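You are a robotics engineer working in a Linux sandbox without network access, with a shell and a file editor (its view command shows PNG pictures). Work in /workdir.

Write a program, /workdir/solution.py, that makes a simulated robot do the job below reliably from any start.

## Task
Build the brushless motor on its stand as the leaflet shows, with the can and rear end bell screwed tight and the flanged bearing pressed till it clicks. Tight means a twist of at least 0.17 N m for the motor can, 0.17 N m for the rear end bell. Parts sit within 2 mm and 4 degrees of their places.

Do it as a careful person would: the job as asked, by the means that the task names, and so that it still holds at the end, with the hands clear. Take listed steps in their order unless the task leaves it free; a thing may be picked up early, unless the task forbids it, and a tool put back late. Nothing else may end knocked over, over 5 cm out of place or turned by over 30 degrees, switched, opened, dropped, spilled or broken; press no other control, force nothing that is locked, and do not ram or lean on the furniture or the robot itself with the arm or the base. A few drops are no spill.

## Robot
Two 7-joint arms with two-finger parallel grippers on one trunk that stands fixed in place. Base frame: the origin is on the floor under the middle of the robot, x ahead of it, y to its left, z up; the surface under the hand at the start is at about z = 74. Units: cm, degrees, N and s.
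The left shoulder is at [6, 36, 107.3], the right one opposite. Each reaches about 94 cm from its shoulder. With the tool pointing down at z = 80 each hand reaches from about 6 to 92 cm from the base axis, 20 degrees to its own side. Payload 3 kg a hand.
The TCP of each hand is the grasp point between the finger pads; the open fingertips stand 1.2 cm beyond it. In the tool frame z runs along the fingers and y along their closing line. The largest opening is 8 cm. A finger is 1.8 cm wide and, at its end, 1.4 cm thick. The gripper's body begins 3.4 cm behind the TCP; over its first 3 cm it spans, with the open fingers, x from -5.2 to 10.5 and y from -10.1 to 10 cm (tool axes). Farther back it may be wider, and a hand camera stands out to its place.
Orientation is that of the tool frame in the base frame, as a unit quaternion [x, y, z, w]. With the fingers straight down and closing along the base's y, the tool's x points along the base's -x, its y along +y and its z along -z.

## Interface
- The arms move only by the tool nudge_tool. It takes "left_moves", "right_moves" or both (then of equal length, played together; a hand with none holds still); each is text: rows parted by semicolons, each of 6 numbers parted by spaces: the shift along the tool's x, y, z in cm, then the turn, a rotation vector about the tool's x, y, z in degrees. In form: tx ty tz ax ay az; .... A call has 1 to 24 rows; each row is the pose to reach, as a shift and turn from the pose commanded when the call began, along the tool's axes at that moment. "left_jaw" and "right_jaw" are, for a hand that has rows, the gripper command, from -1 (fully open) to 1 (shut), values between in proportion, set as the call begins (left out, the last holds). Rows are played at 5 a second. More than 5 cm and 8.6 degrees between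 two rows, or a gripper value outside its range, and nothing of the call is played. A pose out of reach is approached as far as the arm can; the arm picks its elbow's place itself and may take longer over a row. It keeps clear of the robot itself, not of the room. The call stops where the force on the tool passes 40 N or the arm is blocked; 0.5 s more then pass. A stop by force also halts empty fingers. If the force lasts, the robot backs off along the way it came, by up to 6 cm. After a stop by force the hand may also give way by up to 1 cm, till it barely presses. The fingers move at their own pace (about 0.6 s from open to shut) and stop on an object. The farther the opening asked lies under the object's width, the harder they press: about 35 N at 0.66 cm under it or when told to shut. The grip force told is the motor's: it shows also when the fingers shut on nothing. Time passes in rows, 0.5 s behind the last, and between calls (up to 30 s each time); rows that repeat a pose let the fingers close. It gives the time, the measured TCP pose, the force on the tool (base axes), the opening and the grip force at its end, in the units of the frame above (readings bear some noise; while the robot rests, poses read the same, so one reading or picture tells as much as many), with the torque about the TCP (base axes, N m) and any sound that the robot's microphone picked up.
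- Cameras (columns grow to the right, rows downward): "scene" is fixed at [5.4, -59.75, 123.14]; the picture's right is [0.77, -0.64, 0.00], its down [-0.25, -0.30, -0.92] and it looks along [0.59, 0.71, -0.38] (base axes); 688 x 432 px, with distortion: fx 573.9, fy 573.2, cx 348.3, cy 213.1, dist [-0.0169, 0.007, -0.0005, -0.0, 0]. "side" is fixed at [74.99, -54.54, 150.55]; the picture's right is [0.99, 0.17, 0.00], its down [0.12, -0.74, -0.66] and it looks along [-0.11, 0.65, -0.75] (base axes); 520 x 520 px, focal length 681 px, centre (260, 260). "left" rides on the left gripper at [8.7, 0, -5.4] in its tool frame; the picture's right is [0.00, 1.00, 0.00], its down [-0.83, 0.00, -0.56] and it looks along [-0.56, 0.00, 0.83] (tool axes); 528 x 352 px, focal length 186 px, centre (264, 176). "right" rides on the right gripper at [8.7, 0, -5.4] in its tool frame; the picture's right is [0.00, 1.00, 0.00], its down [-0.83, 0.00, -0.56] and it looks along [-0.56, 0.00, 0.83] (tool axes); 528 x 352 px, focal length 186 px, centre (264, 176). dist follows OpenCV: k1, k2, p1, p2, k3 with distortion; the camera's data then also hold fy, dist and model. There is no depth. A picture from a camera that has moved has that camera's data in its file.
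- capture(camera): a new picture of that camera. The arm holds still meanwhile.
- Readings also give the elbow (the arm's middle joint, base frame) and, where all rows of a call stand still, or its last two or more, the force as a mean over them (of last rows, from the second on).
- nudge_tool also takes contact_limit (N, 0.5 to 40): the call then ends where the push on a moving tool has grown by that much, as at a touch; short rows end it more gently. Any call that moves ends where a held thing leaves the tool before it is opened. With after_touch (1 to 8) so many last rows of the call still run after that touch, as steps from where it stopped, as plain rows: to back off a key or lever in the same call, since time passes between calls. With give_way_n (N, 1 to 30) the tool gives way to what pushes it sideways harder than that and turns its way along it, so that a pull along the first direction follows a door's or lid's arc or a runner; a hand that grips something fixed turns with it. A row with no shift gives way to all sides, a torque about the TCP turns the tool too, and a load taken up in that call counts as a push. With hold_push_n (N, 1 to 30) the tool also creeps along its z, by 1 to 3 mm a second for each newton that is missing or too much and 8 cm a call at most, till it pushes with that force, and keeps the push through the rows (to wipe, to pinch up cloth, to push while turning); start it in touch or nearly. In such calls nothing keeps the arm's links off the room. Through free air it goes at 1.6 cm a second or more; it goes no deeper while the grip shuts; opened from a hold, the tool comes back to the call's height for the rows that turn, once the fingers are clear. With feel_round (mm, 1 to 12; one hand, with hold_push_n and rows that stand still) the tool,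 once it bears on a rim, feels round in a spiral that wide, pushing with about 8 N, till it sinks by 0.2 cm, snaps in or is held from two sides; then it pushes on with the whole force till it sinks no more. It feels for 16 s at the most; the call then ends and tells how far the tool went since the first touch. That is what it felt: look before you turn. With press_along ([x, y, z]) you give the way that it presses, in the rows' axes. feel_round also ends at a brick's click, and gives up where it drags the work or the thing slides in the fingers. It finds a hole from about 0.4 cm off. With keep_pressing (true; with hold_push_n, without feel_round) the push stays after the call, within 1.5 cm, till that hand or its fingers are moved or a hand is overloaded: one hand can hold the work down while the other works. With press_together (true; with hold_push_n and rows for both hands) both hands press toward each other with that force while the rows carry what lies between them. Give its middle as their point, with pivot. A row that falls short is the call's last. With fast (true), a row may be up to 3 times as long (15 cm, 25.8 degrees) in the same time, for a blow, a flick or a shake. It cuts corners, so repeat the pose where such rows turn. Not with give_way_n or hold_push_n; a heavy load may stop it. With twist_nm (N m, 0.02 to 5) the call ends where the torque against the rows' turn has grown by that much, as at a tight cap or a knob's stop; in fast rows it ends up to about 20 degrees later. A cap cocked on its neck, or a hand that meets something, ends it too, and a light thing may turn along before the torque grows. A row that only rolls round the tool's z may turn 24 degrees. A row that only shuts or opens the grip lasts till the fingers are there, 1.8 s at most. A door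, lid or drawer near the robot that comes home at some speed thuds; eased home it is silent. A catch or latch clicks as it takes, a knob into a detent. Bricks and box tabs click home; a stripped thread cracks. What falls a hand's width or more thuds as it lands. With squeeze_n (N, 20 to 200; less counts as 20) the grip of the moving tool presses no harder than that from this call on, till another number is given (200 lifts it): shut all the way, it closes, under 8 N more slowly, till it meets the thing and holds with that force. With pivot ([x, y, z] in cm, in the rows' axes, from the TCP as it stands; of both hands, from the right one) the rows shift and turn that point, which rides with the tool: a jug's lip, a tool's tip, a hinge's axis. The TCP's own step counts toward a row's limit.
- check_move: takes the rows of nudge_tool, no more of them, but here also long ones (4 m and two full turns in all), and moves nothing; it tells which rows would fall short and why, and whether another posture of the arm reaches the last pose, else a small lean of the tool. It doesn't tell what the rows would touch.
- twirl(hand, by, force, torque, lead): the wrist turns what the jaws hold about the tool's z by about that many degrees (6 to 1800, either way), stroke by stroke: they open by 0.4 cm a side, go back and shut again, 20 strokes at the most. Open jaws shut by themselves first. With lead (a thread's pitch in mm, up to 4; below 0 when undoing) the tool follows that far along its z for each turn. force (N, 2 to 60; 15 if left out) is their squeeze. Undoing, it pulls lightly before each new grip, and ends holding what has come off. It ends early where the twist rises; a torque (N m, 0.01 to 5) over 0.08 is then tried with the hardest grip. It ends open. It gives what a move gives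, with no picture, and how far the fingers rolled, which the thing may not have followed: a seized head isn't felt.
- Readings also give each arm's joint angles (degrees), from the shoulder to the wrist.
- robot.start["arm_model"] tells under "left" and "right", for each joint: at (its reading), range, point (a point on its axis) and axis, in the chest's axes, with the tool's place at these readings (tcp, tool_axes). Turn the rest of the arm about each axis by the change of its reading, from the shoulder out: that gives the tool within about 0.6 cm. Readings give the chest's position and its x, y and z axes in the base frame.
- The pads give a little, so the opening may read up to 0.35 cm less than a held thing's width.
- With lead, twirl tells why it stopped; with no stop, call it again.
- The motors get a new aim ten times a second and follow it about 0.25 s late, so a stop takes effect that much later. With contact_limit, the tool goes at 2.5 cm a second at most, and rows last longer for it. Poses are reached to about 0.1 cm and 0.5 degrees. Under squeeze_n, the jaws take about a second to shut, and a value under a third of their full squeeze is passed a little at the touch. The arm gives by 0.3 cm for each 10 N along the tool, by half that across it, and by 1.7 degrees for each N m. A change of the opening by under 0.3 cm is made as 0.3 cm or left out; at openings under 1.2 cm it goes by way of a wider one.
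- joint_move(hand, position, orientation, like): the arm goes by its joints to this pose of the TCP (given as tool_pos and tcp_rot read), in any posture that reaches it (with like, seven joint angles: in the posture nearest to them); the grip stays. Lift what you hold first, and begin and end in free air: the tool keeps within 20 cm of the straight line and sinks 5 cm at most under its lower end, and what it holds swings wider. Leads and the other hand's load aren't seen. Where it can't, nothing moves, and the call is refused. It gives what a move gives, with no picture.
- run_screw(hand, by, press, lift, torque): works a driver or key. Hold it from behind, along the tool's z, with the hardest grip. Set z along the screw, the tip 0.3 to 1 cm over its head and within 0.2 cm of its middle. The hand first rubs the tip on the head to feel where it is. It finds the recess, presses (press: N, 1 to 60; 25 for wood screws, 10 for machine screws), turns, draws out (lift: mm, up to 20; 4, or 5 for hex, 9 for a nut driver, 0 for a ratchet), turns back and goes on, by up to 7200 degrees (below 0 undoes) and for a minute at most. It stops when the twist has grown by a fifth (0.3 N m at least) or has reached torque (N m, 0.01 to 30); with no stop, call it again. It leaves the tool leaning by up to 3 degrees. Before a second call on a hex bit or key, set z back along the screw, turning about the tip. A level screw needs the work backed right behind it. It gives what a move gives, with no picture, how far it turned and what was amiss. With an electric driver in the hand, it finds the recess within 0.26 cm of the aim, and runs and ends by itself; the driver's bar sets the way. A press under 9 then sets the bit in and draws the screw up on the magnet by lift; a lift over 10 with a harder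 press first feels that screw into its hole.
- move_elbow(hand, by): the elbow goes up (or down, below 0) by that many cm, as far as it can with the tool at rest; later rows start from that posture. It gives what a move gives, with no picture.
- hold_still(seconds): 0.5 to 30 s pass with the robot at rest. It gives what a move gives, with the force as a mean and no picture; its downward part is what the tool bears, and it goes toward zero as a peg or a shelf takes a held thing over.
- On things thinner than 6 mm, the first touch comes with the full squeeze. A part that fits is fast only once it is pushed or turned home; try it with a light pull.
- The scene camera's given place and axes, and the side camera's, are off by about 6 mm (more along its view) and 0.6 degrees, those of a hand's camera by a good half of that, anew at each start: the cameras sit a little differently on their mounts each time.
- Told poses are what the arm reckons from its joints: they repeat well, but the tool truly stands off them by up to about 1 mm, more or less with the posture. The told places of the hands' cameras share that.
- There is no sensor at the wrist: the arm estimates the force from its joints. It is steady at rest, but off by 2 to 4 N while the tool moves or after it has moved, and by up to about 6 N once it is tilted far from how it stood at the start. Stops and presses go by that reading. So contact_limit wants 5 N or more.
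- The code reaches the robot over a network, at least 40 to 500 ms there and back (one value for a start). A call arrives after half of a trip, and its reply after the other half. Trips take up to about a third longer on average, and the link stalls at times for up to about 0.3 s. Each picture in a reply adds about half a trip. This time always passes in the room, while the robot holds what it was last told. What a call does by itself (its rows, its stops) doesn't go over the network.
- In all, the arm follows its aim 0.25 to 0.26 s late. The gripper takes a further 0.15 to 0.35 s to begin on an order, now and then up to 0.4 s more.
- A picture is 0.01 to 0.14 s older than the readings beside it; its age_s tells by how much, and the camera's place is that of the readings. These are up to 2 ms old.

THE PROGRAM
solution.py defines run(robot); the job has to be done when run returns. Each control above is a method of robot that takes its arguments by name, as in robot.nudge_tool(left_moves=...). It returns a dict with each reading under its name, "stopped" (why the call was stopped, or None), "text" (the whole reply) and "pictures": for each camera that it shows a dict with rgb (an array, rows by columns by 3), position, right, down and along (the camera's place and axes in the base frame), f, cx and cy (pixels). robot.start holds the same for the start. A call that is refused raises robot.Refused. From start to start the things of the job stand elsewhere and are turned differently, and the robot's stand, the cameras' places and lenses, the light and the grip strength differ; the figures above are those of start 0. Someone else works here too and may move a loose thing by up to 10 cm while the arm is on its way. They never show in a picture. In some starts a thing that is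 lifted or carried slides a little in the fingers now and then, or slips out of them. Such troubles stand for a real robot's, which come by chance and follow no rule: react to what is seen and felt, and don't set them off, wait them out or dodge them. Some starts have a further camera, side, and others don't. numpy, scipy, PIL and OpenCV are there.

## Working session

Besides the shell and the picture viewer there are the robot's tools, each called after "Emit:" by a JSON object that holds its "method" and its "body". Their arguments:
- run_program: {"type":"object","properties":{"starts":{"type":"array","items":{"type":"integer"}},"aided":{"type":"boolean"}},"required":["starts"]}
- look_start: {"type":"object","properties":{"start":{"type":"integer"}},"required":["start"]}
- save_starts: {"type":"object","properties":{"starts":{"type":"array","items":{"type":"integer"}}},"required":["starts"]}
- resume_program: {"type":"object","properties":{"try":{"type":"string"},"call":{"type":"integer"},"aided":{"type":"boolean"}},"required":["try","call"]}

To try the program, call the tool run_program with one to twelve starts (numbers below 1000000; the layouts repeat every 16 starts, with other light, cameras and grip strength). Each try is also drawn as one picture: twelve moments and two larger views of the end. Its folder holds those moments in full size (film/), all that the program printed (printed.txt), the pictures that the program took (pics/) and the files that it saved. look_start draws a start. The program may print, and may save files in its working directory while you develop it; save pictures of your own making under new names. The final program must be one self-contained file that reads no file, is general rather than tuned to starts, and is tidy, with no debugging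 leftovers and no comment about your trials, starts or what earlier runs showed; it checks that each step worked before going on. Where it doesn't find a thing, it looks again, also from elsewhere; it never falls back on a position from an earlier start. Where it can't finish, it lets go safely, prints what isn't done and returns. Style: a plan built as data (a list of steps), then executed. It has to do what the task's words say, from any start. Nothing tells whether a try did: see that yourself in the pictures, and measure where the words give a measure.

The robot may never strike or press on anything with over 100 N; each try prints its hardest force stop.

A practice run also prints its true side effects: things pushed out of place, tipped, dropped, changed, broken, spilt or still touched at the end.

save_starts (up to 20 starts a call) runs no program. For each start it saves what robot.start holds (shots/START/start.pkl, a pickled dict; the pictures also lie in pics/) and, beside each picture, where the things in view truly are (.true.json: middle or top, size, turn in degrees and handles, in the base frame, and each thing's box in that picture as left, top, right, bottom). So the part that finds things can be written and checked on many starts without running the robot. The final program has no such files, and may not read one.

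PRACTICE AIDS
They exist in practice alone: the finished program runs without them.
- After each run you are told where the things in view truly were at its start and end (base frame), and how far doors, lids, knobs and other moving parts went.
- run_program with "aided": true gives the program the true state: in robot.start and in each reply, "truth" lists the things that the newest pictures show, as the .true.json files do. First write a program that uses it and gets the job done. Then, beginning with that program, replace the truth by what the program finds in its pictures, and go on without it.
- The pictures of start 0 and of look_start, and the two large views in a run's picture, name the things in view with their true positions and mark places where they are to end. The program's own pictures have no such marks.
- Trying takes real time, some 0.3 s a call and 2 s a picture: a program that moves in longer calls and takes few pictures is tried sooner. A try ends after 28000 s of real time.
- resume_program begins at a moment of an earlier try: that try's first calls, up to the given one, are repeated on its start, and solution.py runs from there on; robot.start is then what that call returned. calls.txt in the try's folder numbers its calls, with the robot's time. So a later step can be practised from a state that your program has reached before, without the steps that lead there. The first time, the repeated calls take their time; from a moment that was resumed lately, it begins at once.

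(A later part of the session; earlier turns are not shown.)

```bash
cd /workdir/dev && ls src && cat src/60_job.py
```

```text
10_geometry.py
20_things.py
30_vision.py
35_search.py
38_scene.py
40_arm.py
50_plan.py
60_job.py


# ---------------------------------------------------------------- the job

# Places to look from, round by round: ahead of the board's middle, to the arm's side of it, and yaw.
STATIONS = (((-4, 11, 0), (3, 14, -90), (3, 7, 70)),
            ((5, 8, -165), (4, 26, 20), (-10, 20, -60)),
            ((8, 4, 0), (-12, 6, 60), (0, 32, -100)))
STATION_HEIGHT = 92
SLACK, SNUG = 0.28, 0.17
TIGHT, HARDEST_PRESS = 0.22, 34


class Job:
    """The skills that the plan is made of.  Each raises Trouble unless it has worked."""

    def __init__(self, robot):
        self.arms = [Arm(robot, "left"), Arm(robot, "right")]
        self.scene, self.searches = Scene(), 0

    # Getting about

    def go(self, arm, goal, opening):
        way = route(arm, goal, arm.width if arm.load else max(opening, arm.width), self.scene.obstacles())
        arm.follow(way, None if arm.load else opening)

    def park(self, *but):
        for arm in self.arms:
            if arm not in but and arm.at_work:
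                self.go(arm, arm.rest, WIDEST)
                arm.unwind()

    def travel(self, arm, goal, opening=WIDEST):
        self.park(arm)
        self.go(arm, goal, opening)

    def worker(self):
        for arm in workers(self.arms, self.scene):
            return arm
        raise Trouble("no arm can work over the stand")

    # Looking

    def survey(self):
        scene = self.scene
        for arm in self.arms:
            arm.follow(arm.line(arm.pose, arm.rest), WIDEST)
        views = []
        for place in ((50, 15, 104), (44, 26, 104), (56, 6, 102)):
            for arm in self.arms:
                self.travel(arm, tool_pose(np.multiply(place, (1, arm.side, 1)), lean=20 * Y))
                views.append(arm.look())
                views[-1].balance_on_fingers()
            scene.board = find_board(views)
            if scene.board:
                break
        else:
            raise Trouble("the parts board is not in sight")
        views += self.look_round(STATIONS[0])
        scene.map_out(views)
        scene.seek(views)
        scene.calibrate(views)
        for stations in STATIONS[1:]:
            if scene.lost:
                views = self.search(stations, views)

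    def look_round(self, stations):
        views = []
        for arm in sorted(self.arms, key=lambda arm: not arm.at_work):
            for ahead, aside, yaw in stations:
                place = self.scene.board.centre[:2] + (ahead, aside * arm.side)
                tools = tool_pose(np.linspace((*place, STATION_HEIGHT), (*arm.haven, STATION_HEIGHT), 8), yaw * arm.side)
                costs = rate(arm, tools, WIDEST, self.scene.obstacles()) + 0.5 * np.arange(len(tools))
                if costs.min() < np.inf:
                    self.travel(arm, tools[costs.argmin()])
                    views.append(arm.look())
        return views

    def search(self, stations, earlier):
        """Look from these stations, each time turned a little otherwise."""
        views = self.look_round(np.add(stations, (0, 0, 25 * (self.searches % 4))))
        self.searches += 1
        self.scene.check(views)
        self.scene.seek(earlier + views)
        return earlier + views

    def locate(self, *names):
        """Look for whatever is lost, and for these things from ever more places."""
        views = []
        for stations in STATIONS:
            if self.scene.lost & set(names if views else MARKS):
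                views = self.search(stations, views)
        for name in self.scene.lost & set(names):
            raise Trouble(f"the {name} is nowhere in sight")

    def sight(self, arm, name, views=()):
        """Take a close look at a loose thing or at the motor; gives the views of it so far."""
        scene, views, expected = self.scene, [*views, arm.look()], self.scene.things[name].pose
        scene.check(views[-1:], name)
        if not (scene.sight_motor(views) if name in scene.built else scene.sight(views, name)):
            scene.lose(name)
            scene.mistakes[name].append(expected[:3, 3])
            raise Trouble(f"the {name} is not where it was")
        if np.linalg.norm(twist_between(expected, scene.things[name].pose)[3:]) > 25:
            raise Trouble(f"the {name} lies otherwise than it seemed to")
        return views

    # Handling

    def approach(self, arm, name, grasp, opening):
        """Bring the open fingers round a thing, looking on the way."""
        body, views = self.scene.things[name], []
        self.travel(arm, drawn_back(body.pose @ grasp, HOVER), opening)
        for back in (HOVER / 2, 0):
            views = self.sight(arm, name, views)
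            if arm.feel(drawn_back(body.pose @ grasp, back), limit=8, pace=0.5):
                raise Trouble(f"the fingers met something on the way to the {name}")
        self.sight(arm, name, views)
        arm.settle(body.pose @ grasp)

    def grip(self, arm, name, move):
        arm.shut(PARTS[name].squeeze)
        if not min(move.width, PARTS[name].width) - 0.6 < arm.width < move.width + 0.3:
            arm.open(move.opening)
            raise Trouble(f"the fingers did not close on the {name}")

    def pick(self, name, move):
        arm, body, part = move.arm, self.scene.things[name], PARTS[name]
        body.pose = body.pose @ move.symmetry
        self.approach(arm, name, move.grasp, move.opening)
        if part.dip and body.axis[2] > 0:
            arm.feel(shifted(body.pose @ move.grasp, -part.dip * UP))
        self.grip(arm, name, move)
        if name == "flanged bearing" and body.axis[2] > 0 and arm.width < part.width - 0.25:
            arm.open(move.opening)
            body.pose = body.pose @ frame(rotation=turn(180 * X))
            raise Trouble(f"the fingers feel no flange, so the {name} lies upside down")
        arm.take(body, replace(move, origin=body.pose))
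        self.scene.held.add(name)
        arm.move(shifted(arm.pose, (2 + PEGS.get(name, (0, 0))[1]) * UP), 1)

    def sight_load(self, arm, view):
        """See how the load sits in the fingers, where it may have slid; whether that could be made out.
        A thin part shows its distance poorly, so it is first taken to have slid only along the fingers."""
        load, others, axes, found = view.load, self.scene.bodies(), arm.pose[:3, :3], []
        for along, across in grid([0, -0.6, 0.6, -1.2, 1.2], [0, 0.5, 1, 1.5, 2]):
            load.pose = shifted(arm.load.pose, axes @ (along, 0, across))
            sideways = 0.03 if load.name in THIN and not found else 0.15
            spin = 3 if load.name == "front bell" else 0.5
            fit([view], [([load], [sideways, 0.03, 0.15, 0.5, 3, spin])], others, axes, (6, 4, 2, 1.5))
            found.append((agreement([view], load, others)[0] - 0.1 * bool(found), load.pose))
            if found[-1][0] > 0.7:
                break
        pose = best_of(found, 0.6 * LEAST_AGREEMENT)
        if pose is not None:
            arm.load.pose, arm.hold = pose, inverse(arm.pose) @ pose
        return pose is not None

    def let_go(self, arm):
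        self.scene.held.remove(arm.load.name)
        arm.open(arm.errand.opening)
        arm.move(drawn_back(arm.pose, HOVER), 1.5)

    def set_down(self, arm):
        body, goal = arm.load, arm.errand.goal
        peg = PEGS.get(body.name, (0, 0))[1]
        self.travel(arm, shifted(goal, (2.5 + peg) * UP) @ inverse(arm.hold))
        leeway = 1.0 if self.sight_load(arm, arm.look()) else 2.5
        arm.settle(shifted(goal, (leeway + peg) * UP) @ inverse(arm.hold))
        if not arm.feel(shifted(goal, -0.6 * UP) @ inverse(arm.hold)) or body.centre[2] > goal[2, 3] + leeway:
            raise Trouble(f"the {body.name} did not come to rest on the board")
        self.let_go(arm)
        self.sight(arm, body.name)

    def turn_over(self, name):
        """Pass a flat part that lies upside down from one hand to the other, which then has it the right way up."""
        move, body = lift_move(self.arms, self.scene, name), self.scene.things[name]
        if not move:
            raise Trouble(f"there is no way to lift the {name}")
        giver, taker = sorted(self.arms, key=lambda arm: arm is not move.arm)
        self.pick(name, move)
        giver.errand = giver.errand.undone()
        self.travel(giver, giver.meeting_pose(0))
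        self.sight_load(giver, giver.look())
        crosswise = taker.meeting_pose(90)[:3, :3]
        tool = frame(body.centre + 0.7 * body.axis, turn(swing(crosswise[:, 2], -body.axis)) @ crosswise)
        errand = landing_move(taker, self.arms, self.scene, name, inverse(body.pose) @ tool)
        self.go(taker, drawn_back(tool, HOVER), errand.opening)
        if taker.feel(tool, limit=8, pace=0.5):
            raise Trouble(f"the fingers met something on the way to the {name}")
        self.grip(taker, name, errand)
        giver.open(giver.errand.opening)
        taker.take(body, errand)
        giver.move(drawn_back(giver.pose, HOVER), 1.5)

    # Building

    def make_room(self):
        """See to it that an arm can work over the stand."""
        self.locate("stand")
        stand = self.scene.things["stand"]
        if min(screwing_cost(arm, self.scene, stand.centre) for arm in self.arms) > 1:
            move = stand_move(self.arms, self.scene)
            if move:
                self.pick("stand", move)
                self.set_down(move.arm)
        self.worker()

    def fetch(self, name):
        """Get a part into a hand that can put it in, by way of a better place if need be."""
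        for dearest in (3.5, *[FAR] * 5):
            for arm in self.arms:
                if arm.load and arm.errand.to_seat:
                    return arm
                if arm.load:
                    self.set_down(arm)
            self.locate(name)
            level = self.scene.things[name].axis[2]
            if name in FLAT and level < -0.5:
                self.turn_over(name)
                continue
            move = seat_move(self.arms, self.scene, name)
            if move.cost > dearest:
                detour = topple_move if abs(level) < 0.5 and name not in LONG else spot_move
                move = detour(self.arms, self.scene, name) or move
            if not move:
                break
            self.pick(name, move)
        if name not in self.scene.held:
            self.scene.lose(name)
        raise Trouble(f"there is no way to take the {name}")

    def put_in(self, name):
        self.locate("stand", name)
        if name not in self.scene.held and self.scene.near_seat(name) and self.ease_in(name):
            return
        arm = self.fetch(name)
        self.insert(arm)
        if not self.scene.sight_seated([arm.look()], name):
            raise Trouble(f"the {name} does not sit right")

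    def ease_in(self, name):
        """Look again at a part that is about in its place; whether it sits right.  A bearing
        may be cocked in its bore, so the fingers first centre it, from two sides in turn."""
        arm, scene, part = self.worker(), self.scene, PARTS[name]

        def over_seat(yaw, height):
            return over_middle(arm, scene.seat(name, frame())[:3, 3] + (part.grip + height) * UP) @ frame(rotation=spun(yaw))

        self.travel(arm, over_seat(0, HOVER), part.opening)
        for yaw in (-45, 45) if name in BEARINGS else ():
            self.sight(arm, "stand")
            arm.move(over_seat(yaw, 1.5))
            if not arm.feel(over_seat(yaw, 0.3), limit=8):
                arm.shut(part.squeeze)
                arm.open(part.opening)
            arm.move(over_seat(yaw, HOVER))
        return scene.sight_seated([arm.look()], name)

    def insert(self, arm):
        scene, body = self.scene, arm.load
        name, part = body.name, PARTS[body.name]

        def over_seat(height):
            return shifted(scene.seat(name, arm.errand.goal), height * UP) @ inverse(arm.hold)

        def left_to_go():
            return body.centre[2] - scene.seat(name, body.pose)[2, 3]

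        clear = max(member.crown for member in scene.motor) + 1 - body.shape.bottom - scene.seat(name, body.pose)[2, 3]
        slack = SLACK + 0.7 * part.dip
        for feel_round in (0, 3, 5):
            self.travel(arm, over_seat(clear + 3))
            views = []
            for height in (clear, part.entry + 0.3):
                views = self.sight(arm, "stand", views)
                if not self.sight_load(arm, views[-1]):
                    arm.errand = arm.errand.undone()
                    raise Trouble(f"the {name} has shifted in the fingers")
                arm.feel(over_seat(height), pace=0.5)
            arm.settle(over_seat(left_to_go()))
            arm.feel(over_seat(-0.4))
            if left_to_go() < (SNUG if name in BEARINGS else slack):
                break
            if feel_round:
                arm.feel_round(feel_round)
                arm.feel(shifted(arm.pose, -(left_to_go() + 0.4) * UP))
                if left_to_go() < slack:
                    break
            arm.move(shifted(arm.pose, (clear - left_to_go()) * UP), 1)
        else:
            arm.errand = arm.errand.undone()
            raise Trouble(f"the {name} does not go in")
        self.let_go(arm)

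    def screw(self, name):
        """Screw a part down stroke by stroke and, once it gets stiff, wring it till the fingers slip.
        The torque reading is rough, so it is compared with that of the same turn with open fingers."""
        self.locate("stand")
        arm, body, part = self.worker(), self.scene.things[name], PARTS[name]
        grasp = inverse(body.pose) @ stroke_start(arm, body.centre + part.grip * UP)

        def stroke(turning, gripping=True):
            if gripping:
                arm.shut(60)
                if abs(arm.width - part.width) > 0.4:
                    raise Trouble(f"the fingers did not close on the {name}")
            start, felt = arm.joints.yaw(arm.pose), turning()
            if gripping:
                self.scene.sink(name, LEAD * (start - arm.joints.yaw(arm.pose)) / 360)
                arm.open(part.opening)
            arm.move(body.pose @ grasp)
            self.sight(arm, name)
            arm.settle(body.pose @ grasp)
            return felt

        self.approach(arm, name, grasp, part.opening)
        if not any(stroke(arm.twist) and stroke(arm.wring) - stroke(arm.wring, False) > TIGHT for _ in range(12)):
            raise Trouble(f"the {name} does not come tight")
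        if self.scene.short_of_home(name) > 0.5 * part.run:
            raise Trouble(f"the {name} jams before it is home")
        self.scene.sink(name)
        arm.move(drawn_back(arm.pose, HOVER))

    def press(self, name):
        if name not in self.scene.built:
            self.put_in(name)
        self.locate("stand")
        arm, body = self.worker(), self.scene.things[name]
        touch = inverse(body.pose) @ over_middle(arm, body.centre + (body.shape.top + FINGERTIP) * UP)
        self.travel(arm, drawn_back(body.pose @ touch, 2))
        self.sight(arm, name)
        arm.shut(20)
        arm.settle(drawn_back(body.pose @ touch, 0.6))
        arm.heard, free = "", arm.force[2]
        arm.feel(drawn_back(body.pose @ touch, -0.6))
        for _ in range(18):
            if arm.clicked or abs(arm.force[2] - free) > HARDEST_PRESS:
                break
            arm.play(drawn_back(arm.pose, -0.15)[None])
        clicked = arm.clicked
        arm.move(drawn_back(arm.pose, HOVER))
        if not clicked:
            self.scene.built.remove(name)
            raise Trouble(f"the {name} has not clicked")
        self.scene.sink(name)

    def recover(self):
        """Get clear of the work.  What is still in the fingers gets one more go, and is then put back."""
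        for arm in sorted(self.arms, key=lambda arm: bool(arm.load)):
            arm.mishaps.append(arm.aim)
            if arm.load and not arm.holding:
                arm.load.pose = shifted(arm.load.pose, (BOARD_LEVEL - arm.load.foot) * UP)
                self.scene.held.remove(arm.load.name)
                self.scene.lose(arm.load.name)
                arm.load = None
            elif arm.load:
                arm.errand = arm.errand.undone() if arm.errand.troubled else replace(arm.errand, troubled=True)
            rise = min(HOVER, (CEILING if arm.load else STATION_HEIGHT) - arm.pose[2, 3])
            rise = HOVER if arm.pose[2, 2] > -0.3 and not arm.load else rise
            if rise > 0.5:
                if not arm.load:
                    arm.open(min(arm.width + 1.2, WIDEST))
                arm.move(shifted(arm.pose, rise * UP) if arm.load else drawn_back(arm.pose, rise), 1.5)

    def give_up(self):
        for arm in self.arms:
            if arm.load:
                arm.errand = arm.errand.undone()
                self.set_down(arm)
        self.park()


PLAN = [
    ("find the parts", Job.survey),
    ("get at the stand", Job.make_room),
    ("set the front end bell in the stand", Job.put_in, "front bell"),
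    ("put in the large bearing", Job.put_in, "large bearing"),
    ("put in the rotor", Job.put_in, "rotor"),
    ("lower the stator over it", Job.put_in, "stator"),
    ("put on the motor can", Job.put_in, "can"),
    ("screw the motor can tight", Job.screw, "can"),
    ("lay the sensor board on", Job.put_in, "sensor board"),
    ("put on the rear end bell", Job.put_in, "rear bell"),
    ("screw the rear end bell tight", Job.screw, "rear bell"),
    ("put in the flanged bearing", Job.put_in, "flanged bearing"),
    ("press the flanged bearing till it clicks", Job.press, "flanged bearing"),
    ("take the hands away", Job.park),
]
ATTEMPTS = 8


def attempt(robot, action, *arguments):
    """Whether an action went through without trouble."""
    try:
        action(*arguments)
    except (Trouble, robot.Refused) as trouble:
        print(f"Trouble: {trouble}")
        return False
    return True


def run(robot):
    job = Job(robot)
    for number, (_, skill, *arguments) in enumerate(PLAN):
        for _ in range(ATTEMPTS):
            if attempt(robot, skill, job, *arguments):
                break
            attempt(robot, job.recover)
        else:
            attempt(robot, job.give_up)
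            print("Not done: " + "; ".join(step[0] for step in PLAN[number:]))
            return
    print("The motor is built.")
```

```bash
cd /workdir/dev && cat src/40_arm.py; cat wr.py; cat debug.py
```

```text
# ---------------------------------------------------------------- the arms

DOWN = np.diag([-1.0, 1.0, -1.0])
STROKE, LEAD, STIFF = 192, 0.1, 0.25


class Trouble(Exception):
    """Something did not go as planned; the step is worth another attempt."""


def tool_pose(position, yaw=0, lean=(0, 0, 0)):
    return frame(position, turn(lean) @ spun(yaw) @ DOWN)


def attitude(poses):
    """The lean (a rotation vector) and the yaw of tool poses."""
    lean = swing(-UP, poses[..., :3, 2])
    return lean, heading(-(turn(-lean) @ poses[..., :3, :3])[..., 0])


def drawn_back(tools, distance):
    return tools @ frame((0, 0, -distance))


class Joints:
    """An arm's joints, to tell beforehand how easily it reaches a pose."""
    moving, girth = [0, 1, 3, 4, 5, 6], 8.5
    limits = np.array([(-150, 150), (-90, 92), (-90, 90), (46, 166), (-125, 125), (12, 168), (-197, 107)])
    easy = np.array([(-120, 120), (-70, 70), (-90, 90), (75, 150), (-80, 80), (35, 140), (-170, 80)])

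    def __init__(self, start, name):
        model = start["arm_model"][name]
        chest = frame(start["chest position"], np.transpose(start["chest axes"]))
        self.at = np.array(model["at"])
        self.axes, self.points = unit(np.array(model["axis"])) @ chest[:3, :3].T, placed(chest, np.array(model["point"]))
        self.home = chest @ frame(model["tcp"], np.transpose(model["tool_axes"]))
        self.shoulder = self.points[1]
        self.other_arm = Body("resting arm", SHAPES["resting arm"], frame((18, -41 * np.sign(self.shoulder[1]), 100)))
        self.roll_sense, self.middle_roll = np.sign(self.axes[6, 2]), np.mean(model["range"][6])
        self.middle_yaw = (attitude(self.home)[1] - self.bearing(self.home)
                           + self.roll_sense * (self.middle_roll - self.at[6]))

    def bearing(self, tools):
        return heading(tools[..., :3, 3] - self.shoulder)

    def spare_yaw(self, tools):
        """How far the tools are yawed from the middle of the wrist's range."""
        return wrapped(attitude(tools)[1] - self.bearing(tools) - self.middle_yaw)

    def yaw(self, tools):
        """Their yaws, counted so that the wrist can turn evenly from one to another."""
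        return self.bearing(tools) + self.middle_yaw + self.spare_yaw(tools)

    def forward(self, angles):
        pose, axes, points = frame(np.zeros((len(angles), 3))), [], []
        for axis, point, change in zip(self.axes, self.points, (angles - self.at).T):
            axes.append(pose[:, :3, :3] @ axis)
            points.append(placed(pose, point[None])[:, 0])
            rotation = turn(np.outer(change, axis))
            pose = pose @ frame(point - rotation @ point, rotation)
        return pose @ self.home, np.stack(axes, 1), np.stack(points, 1)

    def strain(self, tools, obstacles):
        """0 for a tool pose that is easy to reach, more near a joint's end, and infinite
        beyond it or where the wrist or the forearm would come up against something."""
        angles = np.tile([0.0, 25, 0, 100, 0, 55, 0], (len(tools), 1))
        angles[:, 0] = np.sign(self.axes[0, 2]) * self.bearing(tools)
        angles[:, 6] = self.middle_roll + self.roll_sense * self.spare_yaw(tools)
        for _ in range(16):
            pose, axes, points = self.forward(angles)
            miss = np.c_[tools[:, :3, 3] - pose[:, :3, 3], turn_of(tools[:, :3, :3] @ np.swapaxes(pose[:, :3, :3], 1, 2))]
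            slopes = np.concatenate([np.radians(np.cross(axes, pose[:, None, :3, 3] - points)), axes], 2)[:, self.moving]
            step = np.linalg.solve(slopes @ np.swapaxes(slopes, 1, 2) + 0.002 * np.eye(6), slopes @ miss[..., None])[..., 0]
            angles[:, self.moving] += step / np.maximum(np.abs(step).max(1, keepdims=True) / 20, 1)
        over = ((angles - np.clip(angles, *self.easy.T))[..., None] / (self.limits - self.easy + 1e-9)).max(2)
        links = np.concatenate([points[:, 5] + along * (points[:, 3] - points[:, 5]) + aside * axes[:, 5]
                                for along in (0, 0.2, 0.4, 0.6) for aside in (-9, 0, 9)] + [drawn_back(tools, 16)[:, :3, 3]])
        room = np.min([body.gap(links) for body in (*obstacles, self.other_arm)], 0).reshape(-1, len(tools)).min(0)
        return np.where((np.abs(miss).max(1) < 0.3) & (over.max(1) < 1) & (room > self.girth), (over ** 2).sum(1), np.inf)


class Arm:
    """One arm with its gripper and its camera."""

    def __init__(self, robot, name):
        self.robot, self.name = robot, name
        self.side = 1 if name == "left" else -1
        self.joints, self.camera = Joints(robot.start, name), Camera()
        self.rest, self.haven = tool_pose((40, 40 * self.side, 104)), (52, 18 * self.side)
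        self.offsets, self.aim, self.mishaps = [], self.rest, []
        self.load = self.hold = self.errand = None
        self.heard, self.leaning = "", False
        self._read(robot.start)

    def _read(self, reply):
        def value(key):
            return np.array(reply[f"{self.name}_{key}"], float)
        self.reading = frame(value("tool_pos"), Rotation.from_quat(value("tcp_rot")).as_matrix())
        self.force, self.moment, self.width = value("ft_force"), value("moment"), float(value("gripper_width"))
        self.angles = value("joint angles")
        self.heard += "".join(line for line in reply["text"].splitlines() if "heard" in line or "left the tool" in line)
        if self.load:
            self.load.pose = self.pose @ self.hold

    @property
    def pose(self):
        """The tool's pose, reckoned like the places of its camera."""
        return shifted(self.reading, np.median(self.offsets[-7:], 0) if self.offsets else 0)

    @property
    def at_work(self):
        return np.linalg.norm(self.pose[:3, 3] - self.rest[:3, 3]) > 3

    @property
    def holding(self):
        return self.width > 0.5 * self.errand.width and "left the tool" not in self.heard

    @property
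    def clicked(self):
        return "snap" in self.heard or "click" in self.heard

    def meeting_pose(self, roll):
        """The tool's pose in front of the robot, where it points at the other hand."""
        return tool_pose((52, 0, 101), (roll - 20) * self.side, -90 * self.side * X)

    def misgivings(self, tools):
        """How much has gone wrong before near each of these tool poses."""
        mishaps = np.reshape(self.mishaps, (-1, 1, 4, 4))
        apart = np.linalg.norm(tools[:, :3, 3] - mishaps[..., :3, 3], axis=2) / 10
        askew = np.linalg.norm(tools[:, :3, :3] - mishaps[..., :3, :3], axis=(2, 3))
        return np.exp(-apart ** 2 - askew ** 2).sum(0)

    def look(self):
        view = View(self.robot.capture(camera=self.name)["pictures"][self.name], self.camera, self.width, self.load)
        self.offsets.append(view.tool[:3, 3] - self.reading[:3, 3])
        return view

    def play(self, poses, jaw=None, **options):
        """Run through poses; gives why the arm stopped, or None."""
        self.aim = poses[-1]
        if jaw is not None:
            options[f"{self.name}_jaw"] = jaw
        for rows in np.array_split(poses, -(-len(poses) // 24)):
            text = "; ".join(" ".join(f"{value:.3f}" for value in twist_between(self.pose, row)) for row in rows)
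            reply = self.robot.nudge_tool(**{f"{self.name}_moves": text}, **options)
            self._read(reply)
            if self.load and not self.holding:
                raise Trouble(f"the {self.load.name} slipped out of the fingers")
            if "leant on" in reply["text"] and not self.leaning:
                self.leaning, self.errand = True, self.errand and self.errand.undone()
                raise Trouble(f"the {self.name} arm leant on something")
            self.leaning = "leant on" in reply["text"]
            if reply["stopped"] or "out of reach" in reply["text"]:
                return reply["stopped"] or "out of reach"
        return None

    def line(self, start, end, pace=3.0):
        """Poses from one pose to another, short enough to be rows."""
        ends = np.array([start, end])
        ends = np.c_[ends[:, :3, 3], attitude(ends)[0], self.joints.yaw(ends)]
        change = ends[1] - ends[0]
        count = 1 + int(max(np.linalg.norm(change[:3]) / pace, (np.linalg.norm(change[3:6]) + abs(change[6])) / 7.5))
        steps = np.linspace(*ends, count + 1)[1:]
        return tool_pose(steps[:, :3], steps[:, 6], steps[:, 3:6])

    def follow(self, poses, opening=None):
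        """Go through free air."""
        goal = poses[-1]
        for _ in range(2):
            if self.play(np.r_[poses, [goal]], None if opening is None else 1 - 2 * opening / WIDEST):
                break
            if (np.abs(twist_between(self.pose, goal)) < (0.6, 0.6, 0.6, 4, 4, 4)).all():
                return
            poses = self.line(self.pose, goal)
        raise Trouble(f"the {self.name} arm did not get where it was going")

    def move(self, goal, pace=3.0):
        self.follow(self.line(self.pose, goal, pace))

    def unwind(self):
        """At rest: undo the swivel that the upper arm has gathered on its ways."""
        if abs(self.angles[2]) > 15:
            self._read(self.robot.joint_move(
                hand=self.name, position=list(self.rest[:3, 3]), like=list(self.angles * (0, 1, 0, 1, 0, 1, 0)),
                orientation=list(Rotation.from_matrix(self.rest[:3, :3]).as_quat())))

    def settle(self, goal):
        """Come exactly to a pose close by."""
        for _ in range(3):
            miss = twist_between(self.pose, self.steady(goal))
            if np.linalg.norm(miss[:3]) < 0.06 and np.linalg.norm(miss[3:]) < 0.1:
                break
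            self.move(self.steady(goal), 1)

    def steady(self, goal):
        """A goal without a turn too slight for the wrist to follow; the load's foot still gets to its place."""
        if np.linalg.norm(twist_between(self.pose, goal)[3:]) > 1:
            return goal
        foot = placed(self.hold, self.load.shape.bottom * UP[None]) if self.load else np.zeros((1, 3))
        return shifted(self.pose, (placed(goal, foot) - placed(self.pose, foot))[0])

    def feel(self, goal, limit=6, pace=0.25):
        """Go slowly toward a pose; whether something was touched on the way."""
        return bool(self.play(self.line(self.pose, self.steady(goal), pace), contact_limit=limit))

    def feel_round(self, width):
        self.play(np.array([self.pose] * 3), hold_push_n=7, feel_round=width, press_along=list(-self.pose[2, :3]))

    def twist(self):
        """Turn clockwise by a stroke, bearing down along the thread; whether it got stiff on the way."""
        angles = np.linspace(0, STROKE, 25)[1:]
        return bool(self.play(self.pose @ frame(np.outer(2 * LEAD * angles / 360, UP), spun(angles)), twist_nm=STIFF))

    def wring(self):
        """Turn clockwise in short steps, farther than a thread takes to come tight; the mean torque toward the end."""
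        torques = []
        for _ in range(12):
            self.play(self.pose @ frame(rotation=spun([4])))
            torques.append(self.moment[2])
        return np.mean(torques[4:])

    def take(self, body, errand):
        """Note that the fingers hold a body, which they have drawn to the middle between them."""
        hold = inverse(self.pose) @ body.pose
        hold[1, 3] = 0
        self.load, self.hold, self.errand, self.heard = body, hold, errand, ""

    def shut(self, squeeze):
        self.play(self.pose[None], 1, squeeze_n=squeeze)

    def open(self, opening):
        self.load = None
        self.play(self.pose[None], 1 - 2 * opening / WIDEST)
import glob,sys
for d in sorted(glob.glob('/workdir/runs/%s*'%sys.argv[1])):
    w=[l.split() for l in open(d+'/log.txt') if 'WRING' in l]
    print(d[14:],' '.join('%.2f%s'%(float(a[2])-float(b[2]),'(%s)'%b[6] if float(a[2])-float(b[2])>.22 else '') for a,b in zip(w[::2],w[1::2])))


# ================= dev only
import pickle, time, traceback
np.set_printoptions(precision=2, suppress=True, linewidth=200)
_f = open('log.txt', 'w')
NAMES={'motor stand':'stand','front end bell':'front bell','large bearing':'large bearing','rotor':'rotor','stator':'stator','motor can':'can','sensor board':'sensor board','rear end bell':'rear bell','flanged bearing':'flanged bearing'}
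class D: n=0; truth={}; t=0; job=None; views=[]
def LOG(*a): _f.write('%d ' % D.n + ' '.join(str(x) for x in a) + '\n'); _f.flush()
_print = print
def print(*a): LOG('PRINT', *a); _print('[%d]' % D.n, *a)
KNOWN=('time:','left_','right_','chest ','left joints allow','right joints allow')
class Proxy:
    def __init__(s, r): s.r=r; s.start=r.start; s.Refused=r.Refused
    def __getattr__(s, m):
        def call(**kw):
            D.n += 1
            rep = getattr(s.r, m)(**kw)
            for t in rep.get('truth', []):
                if t['name'] in NAMES:
                    n=NAMES[t['name']]; D.truth[n] = t
            if m == 'joint_move': LOG('  . joint_move', rep[kw['hand']+'_tool_pos'], [round(x) for x in rep[kw['hand']+'_joint angles']], rep['stopped'])
            elif m != 'capture':
                h = 'left' if 'left_moves' in kw else 'right'
                ex = ' | '.join(l for l in rep['text'].split('\n') if not l.startswith(KNOWN)).replace("the commanded pose now lies on the row's line, as far along as the tool got",'').replace('the force on the tool changed by as much as was asked','TOUCH')
                LOG('  .', h[0], 'rows', kw[h+'_moves'].count(';')+1, {k: (round(v,2) if isinstance(v,float) else v) for k, v in kw.items() if 'moves' not in k and k!='press_along'}, rep[h+'_tool_pos'], 'f', rep[h+'_ft_force'], 'mz', rep[h+'_moment'][2], 'w', rep[h+'_gripper_width'], 't', rep['time'], 'J', [round(x) for x in rep[h+'_joint angles']], ex[:200])
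            return rep
        return call
def err(name):
    b = D.job.scene.things.get(name); t = D.truth.get(name)
    if b is None: return name + ' unknown'
    s = '%s est %s tilt %.1f' % (name, b.centre, angle_between(b.axis, UP))
    if t: s += ' ERR %s true tilt %s' % (b.centre - t['centre'], t.get('tilt'))
    return s
def dump(tag):
    j = D.job; sc = j.scene
    st = dict(things={n: b.pose for n, b in sc.things.items()}, built=sc.built, lost=sc.lost, board=sc.board and sc.board.pose, leaflet=sc.leaflet and sc.leaflet.pose, sides=sc.table_sides,
              pegs=[(p.pose, p.shape.high[0], p.shape.radius) for p in sc.pegs], cams=[(a.camera.error, a.camera.gain) for a in j.arms], arms=[(a.reading, a.width, a.offsets) for a in j.arms], truth=dict(D.truth),
              start={k: v for k, v in j.arms[0].robot.start.items() if k != 'pictures'})
    pickle.dump(st, open('state_%s.pkl' % tag, 'wb'))
def wrap(cls, name, after=None, before=None):
    fn = getattr(cls, name)
    def w(*a, **k):
        if before: before(*a, **k)
        r = fn(*a, **k)
        if after: after(r, *a, **k)
        return r
    setattr(cls, name, w); return w
def shares(views, bodies): return ['%.2f/%.0f' % agreement(views, b, D.job.scene.bodies()) for b in bodies]
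def _look(v, arm):
    cv2.imwrite('v%03d.jpg' % D.n, v.rgb[:, :, ::-1], [1, 97]); D.view = v
    pickle.dump(dict(told=v.told, f=v.focal, middle=v.middle, width=arm.width, arm=arm.name, error=arm.camera.error, gain=arm.camera.gain, truth=dict(D.truth), things={n: b.pose for n, b in D.job.scene.things.items()}), open('v%03d.pkl' % D.n, 'wb'))
wrap(Arm, 'look', _look)
wrap(Job, '__init__', lambda r, j, robot: setattr(D, 'job', j))
wrap(Scene, 'sight', lambda r, sc, v, n: LOG('sight', r, err(n), shares(v[-1:], [sc.things[n]])))
wrap(Scene, 'sight_motor', lambda r, sc, v: LOG('motor', r, err(sc.built[-1]), shares(v[-1:], sc.motor)))
wrap(Scene, 'sight_seated', lambda r, sc, v, n: LOG('SEATED', r, err(n), shares(v, [sc.things[n]]), D.truth.get(n, {}).get('centre')))
wrap(Scene, 'lose', lambda r, sc, n: LOG('LOST', n))
wrap(Scene, 'seek', lambda r, sc, v: LOG('seek: lost', sc.lost))
wrap(Job, 'sight_load', lambda r, j, a, v: LOG('load', err(a.load.name), 'hold', a.hold[:3, 3], setattr(v.load, 'pose', a.load.pose) or shares([v], [v.load])))
wrap(Job, 'pick', None, lambda j, n, m: LOG('PICK', n, m.arm.name, 'pitch %.0f' % angle_between(m.grasp[:3, 2], -UP), 'lean %.0f' % angle_between((j.scene.things[n].pose @ m.symmetry @ m.grasp)[:3, 2], -UP), 'to', m.goal[:3, 3], m.to_seat))
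_attempt = attempt
def attempt(robot, action, *a):
    LOG('=====', action.__name__, *a[1:], 'cpu %.0f' % time.process_time())
    ok = _attempt(robot, action, *a)
    if action.__name__ == 'survey':
        for n in MARKS: LOG('   ', err(n))
    if not ok or action.__name__ == 'survey': dump('%03d' % D.n)
    return ok
_run = run
def run(robot):
    try: _run(Proxy(robot))
    except Exception:
        LOG(traceback.format_exc()); dump('crash'); raise

DROP = 0
_follow = Arm.follow
D.dropped = set()
def follow(arm, poses, opening=None):
    if DROP and arm.load and arm.load.name not in D.dropped and arm.load.name != 'stand' and len(poses) > 5:
        if not hasattr(D, 'rng'): D.rng = np.random.default_rng(int(arm.robot.start['pictures']['left']['rgb'].sum()))
        D.dropped.add(arm.load.name)
        if D.rng.random() < DROP:
            k = D.rng.integers(0, len(poses) - 2); name = arm.load.name
            if k: arm.play(poses[:k])
            load, arm.load = arm.load, None
            arm.play(poses[k:k + 3], 1 - 2 * min(arm.width + 0.5, 8) / WIDEST); arm.play(arm.pose[None], 1)
            arm.load = load; load.pose = arm.pose @ arm.hold; arm.heard += 'left the tool'
            LOG('INJECTED', name, load.centre); raise Trouble(f"the {name} slipped out of the fingers (injected)")
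    _follow(arm, poses, opening)
Arm.follow = follow
wrap(Job, 'let_go', None, lambda j, a: a.errand.to_seat and LOG('LEFT', a.load.name, '%.2f' % (a.load.centre[2] - j.scene.seat(a.load.name, a.load.pose)[2, 3])))

def _yaws(robot):
    if 'truth' not in robot.start: return ''
    D.n += 1; d = {t['name']: t for t in robot.r.capture(camera='scene').get('truth', [])}
    y = [d[n]['yaw'] if n in d else np.nan for n in ('motor stand', 'front end bell', 'motor can', 'rear end bell')]
    return 'stand %.0f can-fb %.0f rb-can %.0f' % (y[0], wrapped(y[2] - y[1]), wrapped(y[3] - y[2]))
wrap(Arm, 'wring', lambda r, a: LOG('WRING %.2f' % r, 'w', a.width, 'left %.2f' % D.job.scene.short_of_home(D.job.scene.built[-1]), _yaws(a.robot)))
wrap(Arm, 'twist', lambda r, a: r and LOG('STIFF', _yaws(a.robot)))
```

```bash
cd /workdir/dev && python wr.py 043; ls -d ../runs/043*; for s in 44 45 48; do d=$(ls -d ../runs/043*_$s* 2>/dev/null | head -1); echo $d; done
```

```text
043_start40 0.45(0.00) 0.41(0.00)
043_start41 0.01 0.10 0.53(0.00) 0.00 0.49(0.00)
043_start42 0.49(0.00) 0.41(0.00)
043_start43 0.04 0.00 0.46(0.00) 0.45(0.00)
043_start44 0.58(0.00) 0.68(0.00)
043_start45 -0.12 0.59(0.00) 0.05 0.14 0.14 0.63(0.00)
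043_start46 0.00 0.08 0.29(0.00) 0.44(0.00)
043_start47 0.01 -0.03 0.21 0.38(0.00) 0.02 0.45(0.00)
043_start48 0.64(0.00) 0.72(0.00)
043_start49 0.17 0.00 0.58(0.00) 0.01 0.10 -0.05 0.66(0.00)
043_start50 0.65(0.00) 0.05 0.09 0.51(0.00)
043_start51 -0.05 -0.05 0.44(0.00) 0.00 0.42(0.00)
../runs/043_start40
../runs/043_start41
../runs/043_start42
../runs/043_start43
../runs/043_start44
../runs/043_start45
../runs/043_start46
../runs/043_start47
../runs/043_start48
../runs/043_start49
../runs/043_start50
../runs/043_start51
```

```bash
cd /workdir/runs; for s in 44 45 48 49 46; do echo "== $s"; awk '/STIFF|WRING/{print "   >>> "$0} /rows 1 \{\}/{for(i=1;i<=NF;i++) if($i=="mz") printf "%s ", $(i+1)}' 043_start$s/log.txt | cut -c1-260; done; ls 043_start44; tail -30 043_start44/printed.txt
```

```text
== 44
   >>> 218 STIFF 
0.06 0.64 0.56 0.67 0.54 0.46 0.39 0.71 0.66 0.69 0.58 0.7    >>> 235 WRING 0.59 w 4.92 left 0.00 
0.03 0.08 0.04 -0.04 0.06 0.0 0.04 0.06 -0.07 0.09 0.0 -0.06    >>> 251 WRING 0.01 w 6.82 left 0.00 
   >>> 347 STIFF 
0.16 0.15 0.16 0.28 0.69 0.52 0.56 0.69 0.75 0.73 0.73 0.59    >>> 363 WRING 0.66 w 4.94 left 0.00 
0.0 0.02 -0.1 0.02 0.02 -0.01 -0.06 -0.11 -0.01 0.02 0.04 -0.03    >>> 381 WRING -0.02 w 6.84 left 0.00 
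0.11 0.09 0.1 0.1 0.09 0.09 0.09 0.1 0.03 
== 45
   >>> 182 STIFF 
-0.08 -0.02 -0.02 -0.1 -0.19 -0.02 0.07 0.17 0.06 -0.03 -0.12 -0.15    >>> 198 WRING -0.03 w 4.92 left 0.05 
-0.04 0.12 0.02 0.02 -0.07 -0.03 0.12 0.03 0.17 0.1 0.23 0.17    >>> 216 WRING 0.09 w 6.82 left 0.03 
   >>> 223 STIFF 
0.38 0.46 0.4 0.52 0.78 0.76 0.84 0.43 0.62 0.56 0.43 0.63    >>> 242 WRING 0.63 w 4.96 left 0.00 
0.0 -0.04 0.05 0.08 0.12 0.1 0.1 -0.09 0.07 -0.05 0.01 0.05    >>> 258 WRING 0.04 w 6.75 left 0.00 
   >>> 314 STIFF 
0.04 0.19 0.1 0.2 0.03 0.03 -0.07 0.1 0.03 0.17 0.19 0.1    >>> 330 WRING 0.07 w 4.92 left 0.24 
-0.1 -0.01 0.05 -0.03 0.03 0.01 -0.07 0.08 0.09 0.05 -0.03 -0.01    >>> 345 WRING 0.02 w 6.82 left 0.22 
   >>> 349 STIFF 
0.0 0.12 0.07 0.19 0.11 0.25 0.17 0.11 0.18 0.05 0.15 0.14    >>> 365 WRING 0.15 w 4.91 left 0.22 
-0.02 0.05 0.02 0.01 -0.06 -0.09 -0.04 0.02 -0.04 0.03 0.16 0.1    >>> 380 WRING 0.01 w 6.81 left 0.21 
   >>> 395 STIFF 
0.14 0.18 0.14 0.05 -0.02 0.28 0.23 0.11 0.22 0.2 0.26 0.02    >>> 411 WRING 0.16 w 4.94 left 0.12 
-0.16 0.08 0.19 0.06 0.0 0.17 0.1 0.03 -0.13 -0.04 0.03 0.02    >>> 426 WRING 0.02 w 6.84 left 0.10 
   >>> 436 STIFF 
0.26 0.39 0.91 0.64 0.67 0.75 0.79 0.69 0.35 0.58 0.9 0.66    >>> 454 WRING 0.67 w 4.93 left 0.00 
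0.11 0.19 0.13 -0.03 -0.12 -0.06 0.08 0.12 0.1 0.0 0.04 0.13    >>> 470 WRING 0.04 w 6.82 left 0.00 
0.12 0.1 0.18 0.14 0.13 0.14 0.08 
== 48
   >>> 204 STIFF 
0.0 0.27 0.24 0.41 0.74 0.79 0.69 0.59 0.57 0.39 0.77 0.59    >>> 221 WRING 0.64 w 4.93 left 0.00 
-0.01 -0.07 -0.1 -0.03 0.0 0.11 0.02 -0.06 -0.02 -0.03 0.0 -0.04    >>> 237 WRING -0.00 w 6.83 left 0.00 
   >>> 327 STIFF 
0.22 0.23 0.53 0.68 0.76 0.74 0.75 0.56 0.42 0.72 0.81 0.73    >>> 343 WRING 0.69 w 4.9 left 0.00 
0.0 0.07 0.12 0.01 -0.05 -0.04 -0.02 -0.07 -0.01 0.01 -0.04 -0.05    >>> 359 WRING -0.03 w 6.8 left 0.00 
0.12 0.13 0.11 0.12 0.13 0.14 0.13 0.13 
== 49
   >>> 149 STIFF 
-0.15 -0.1 -0.22 -0.18 -0.04 0.07 0.02 -0.01 -0.05 -0.08 -0.09 -0.15    >>> 166 WRING -0.04 w 4.91 left 0.25 
-0.13 0.02 -0.01 -0.1 -0.22 -0.19 -0.22 -0.2 -0.29 -0.1 -0.09 -0.35    >>> 181 WRING -0.21 w 6.81 left 0.24 
   >>> 197 STIFF 
-0.15 -0.19 -0.15 -0.2 -0.16 -0.38 -0.25 -0.26 -0.34 -0.23 -0.06 0.0    >>> 217 WRING -0.21 w 4.94 left 0.14 
-0.16 -0.08 -0.17 -0.1 -0.16 -0.04 -0.26 -0.31 -0.2 -0.26 -0.18 -0.3    >>> 232 WRING -0.21 w 6.76 left 0.12 
   >>> 252 STIFF 
0.09 -0.02 0.13 0.19 0.64 0.35 0.13 0.51 0.61 0.48 0.16 0.14    >>> 270 WRING 0.38 w 4.94 left 0.00 
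-0.19 0.07 -0.12 -0.09 -0.15 -0.05 -0.08 -0.22 -0.33 -0.15 -0.29 -0.29    >>> 285 WRING -0.20 w 6.84 left 0.00 
   >>> 378 STIFF 
0.1 0.16 0.05 -0.02 0.01 -0.06 0.03 0.11 0.13 0.05 0.17 0.12    >>> 394 WRING 0.07 w 4.89 left 0.18 
0.16 0.13 0.12 0.1 0.06 0.14 0.15 -0.05 0.01 -0.05 0.06 0.19    >>> 409 WRING 0.06 w 6.79 left 0.17 
   >>> 413 STIFF 
0.01 0.1 0.15 0.11 0.16 0.23 0.26 0.17 0.1 0.14 0.09 0.09    >>> 429 WRING 0.16 w 4.91 left 0.12 
0.11 0.06 -0.02 0.07 0.1 0.11 -0.02 -0.01 -0.11 0.08 0.14 0.19    >>> 444 WRING 0.06 w 6.81 left 0.11 
   >>> 460 STIFF 
0.04 0.13 0.11 0.04 0.03 0.03 0.05 -0.08 -0.09 0.04 -0.04 -0.11    >>> 476 WRING -0.02 w 4.94 left 0.05 
0.01 0.08 0.04 0.14 0.11 0.02 0.01 0.01 -0.02 0.0 0.08 0.06    >>> 494 WRING 0.03 w 6.84 left 0.04 
   >>> 499 STIFF 
0.54 0.48 0.33 0.46 0.58 0.44 0.52 0.62 0.57 0.39 0.68 0.7    >>> 517 WRING 0.56 w 4.91 left 0.00 
0.05 0.06 -0.02 -0.15 -0.12 -0.12 -0.14 -0.19 -0.13 -0.12 0.02 0.02    >>> 532 WRING -0.10 w 6.81 left 0.00 
-0.02 -0.02 -0.03 0.0 -0.01 0.0 0.0 -0.04 
== 46
   >>> 225 STIFF 
0.03 0.16 0.08 -0.06 0.03 0.1 0.12 0.1 0.02 -0.01 0.07 0.04    >>> 241 WRING 0.06 w 4.96 left 0.13 
-0.02 -0.01 0.01 0.09 0.08 0.02 0.02 -0.01 0.13 0.13 0.05 0.08    >>> 256 WRING 0.06 w 6.78 left 0.12 
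   >>> 260 STIFF 
0.2 0.22 0.15 0.04 -0.08 0.02 0.16 0.14 0.14 0.06 0.03 0.07    >>> 276 WRING 0.07 w 4.93 left 0.10 
0.1 0.02 0.2 0.18 0.05 0.05 0.01 -0.08 0.02 0.05 -0.03 -0.13    >>> 294 WRING -0.01 w 6.85 left 0.09 
   >>> 305 STIFF 
0.33 0.42 0.27 0.49 0.61 0.34 0.27 0.59 0.49 0.3 0.4 0.53    >>> 324 WRING 0.44 w 4.96 left 0.00 
0.05 0.12 0.16 0.21 0.08 0.17 0.13 0.11 0.07 0.15 0.26 0.22    >>> 339 WRING 0.15 w 6.85 left 0.00 
   >>> 436 STIFF 
0.56 0.58 0.4 0.34 0.41 0.54 0.58 0.52 0.54 0.54 0.34 0.33    >>> 455 WRING 0.47 w 4.93 left 0.00 
0.11 0.19 0.01 0.03 -0.07 -0.04 0.0 0.01 -0.04 0.15 0.16 0.04    >>> 473 WRING 0.03 w 6.82 left 0.00 
0.28 0.28 0.28 0.28 0.22 0.23 0.23 0.25 
calls.txt
film
film.png
log.txt
pics
printed.txt
solution.py
state_023.pkl
v004.jpg
v004.pkl
v007.jpg
v007.pkl
v009.jpg
v009.pkl
v011.jpg
v011.pkl
v014.jpg
v014.pkl
v018.jpg
v018.pkl
v020.jpg
v020.pkl
v023.jpg
v023.pkl
v025.jpg
v025.pkl
v027.jpg
v027.pkl
v029.jpg
v029.pkl
v034.jpg
v034.pkl
v036.jpg
v036.pkl
v043.jpg
v043.pkl
v045.jpg
v045.pkl
v050.jpg
v050.pkl
v052.jpg
v052.pkl
v054.jpg
v054.pkl
v057.jpg
v057.pkl
v061.jpg
v061.pkl
v063.jpg
v063.pkl
v066.jpg
v066.pkl
v070.jpg
v070.pkl
v072.jpg
v072.pkl
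v074.jpg
v074.pkl
v079.jpg
v079.pkl
v081.jpg
v081.pkl
v087.jpg
v087.pkl
v089.jpg
v089.pkl
v091.jpg
v091.pkl
v093.jpg
v093.pkl
v099.jpg
v099.pkl
v101.jpg
v101.pkl
v106.jpg
v106.pkl
v108.jpg
v108.pkl
v110.jpg
v110.pkl
v112.jpg
v112.pkl
v119.jpg
v119.pkl
v121.jpg
v121.pkl
v126.jpg
v126.pkl
v130.jpg
v130.pkl
v132.jpg
v132.pkl
v134.jpg
v134.pkl
v141.jpg
v141.pkl
v147.jpg
v147.pkl
v152.jpg
v152.pkl
v154.jpg
v154.pkl
v156.jpg
v156.pkl
v163.jpg
v163.pkl
v165.jpg
v165.pkl
v170.jpg
v170.pkl
v172.jpg
v172.pkl
v174.jpg
v174.pkl
v176.jpg
v176.pkl
v182.jpg
v182.pkl
v191.jpg
v191.pkl
v200.jpg
v200.pkl
v208.jpg
v208.pkl
v214.jpg
v214.pkl
v221.jpg
v221.pkl
v238.jpg
v238.pkl
v253.jpg
v253.pkl
v259.jpg
v259.pkl
v261.jpg
v261.pkl
v263.jpg
v263.pkl
v271.jpg
v271.pkl
v273.jpg
v273.pkl
v281.jpg
v281.pkl
v283.jpg
v283.pkl
v285.jpg
v285.pkl
v287.jpg
v287.pkl
v292.jpg
v292.pkl
v294.jpg
v294.pkl
v299.jpg
v299.pkl
v302.jpg
v302.pkl
v304.jpg
v304.pkl
v306.jpg
v306.pkl
v315.jpg
v315.pkl
v324.jpg
v324.pkl
v330.jpg
v330.pkl
v337.jpg
v337.pkl
v343.jpg
v343.pkl
v350.jpg
v350.pkl
v366.jpg
v366.pkl
v383.jpg
v383.pkl
v387.jpg
v387.pkl
v389.jpg
v389.pkl
v391.jpg
v391.pkl
v398.jpg
v398.pkl
v400.jpg
v400.pkl
v405.jpg
v405.pkl
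v407.jpg
v407.pkl
[422] The motor is built.
```

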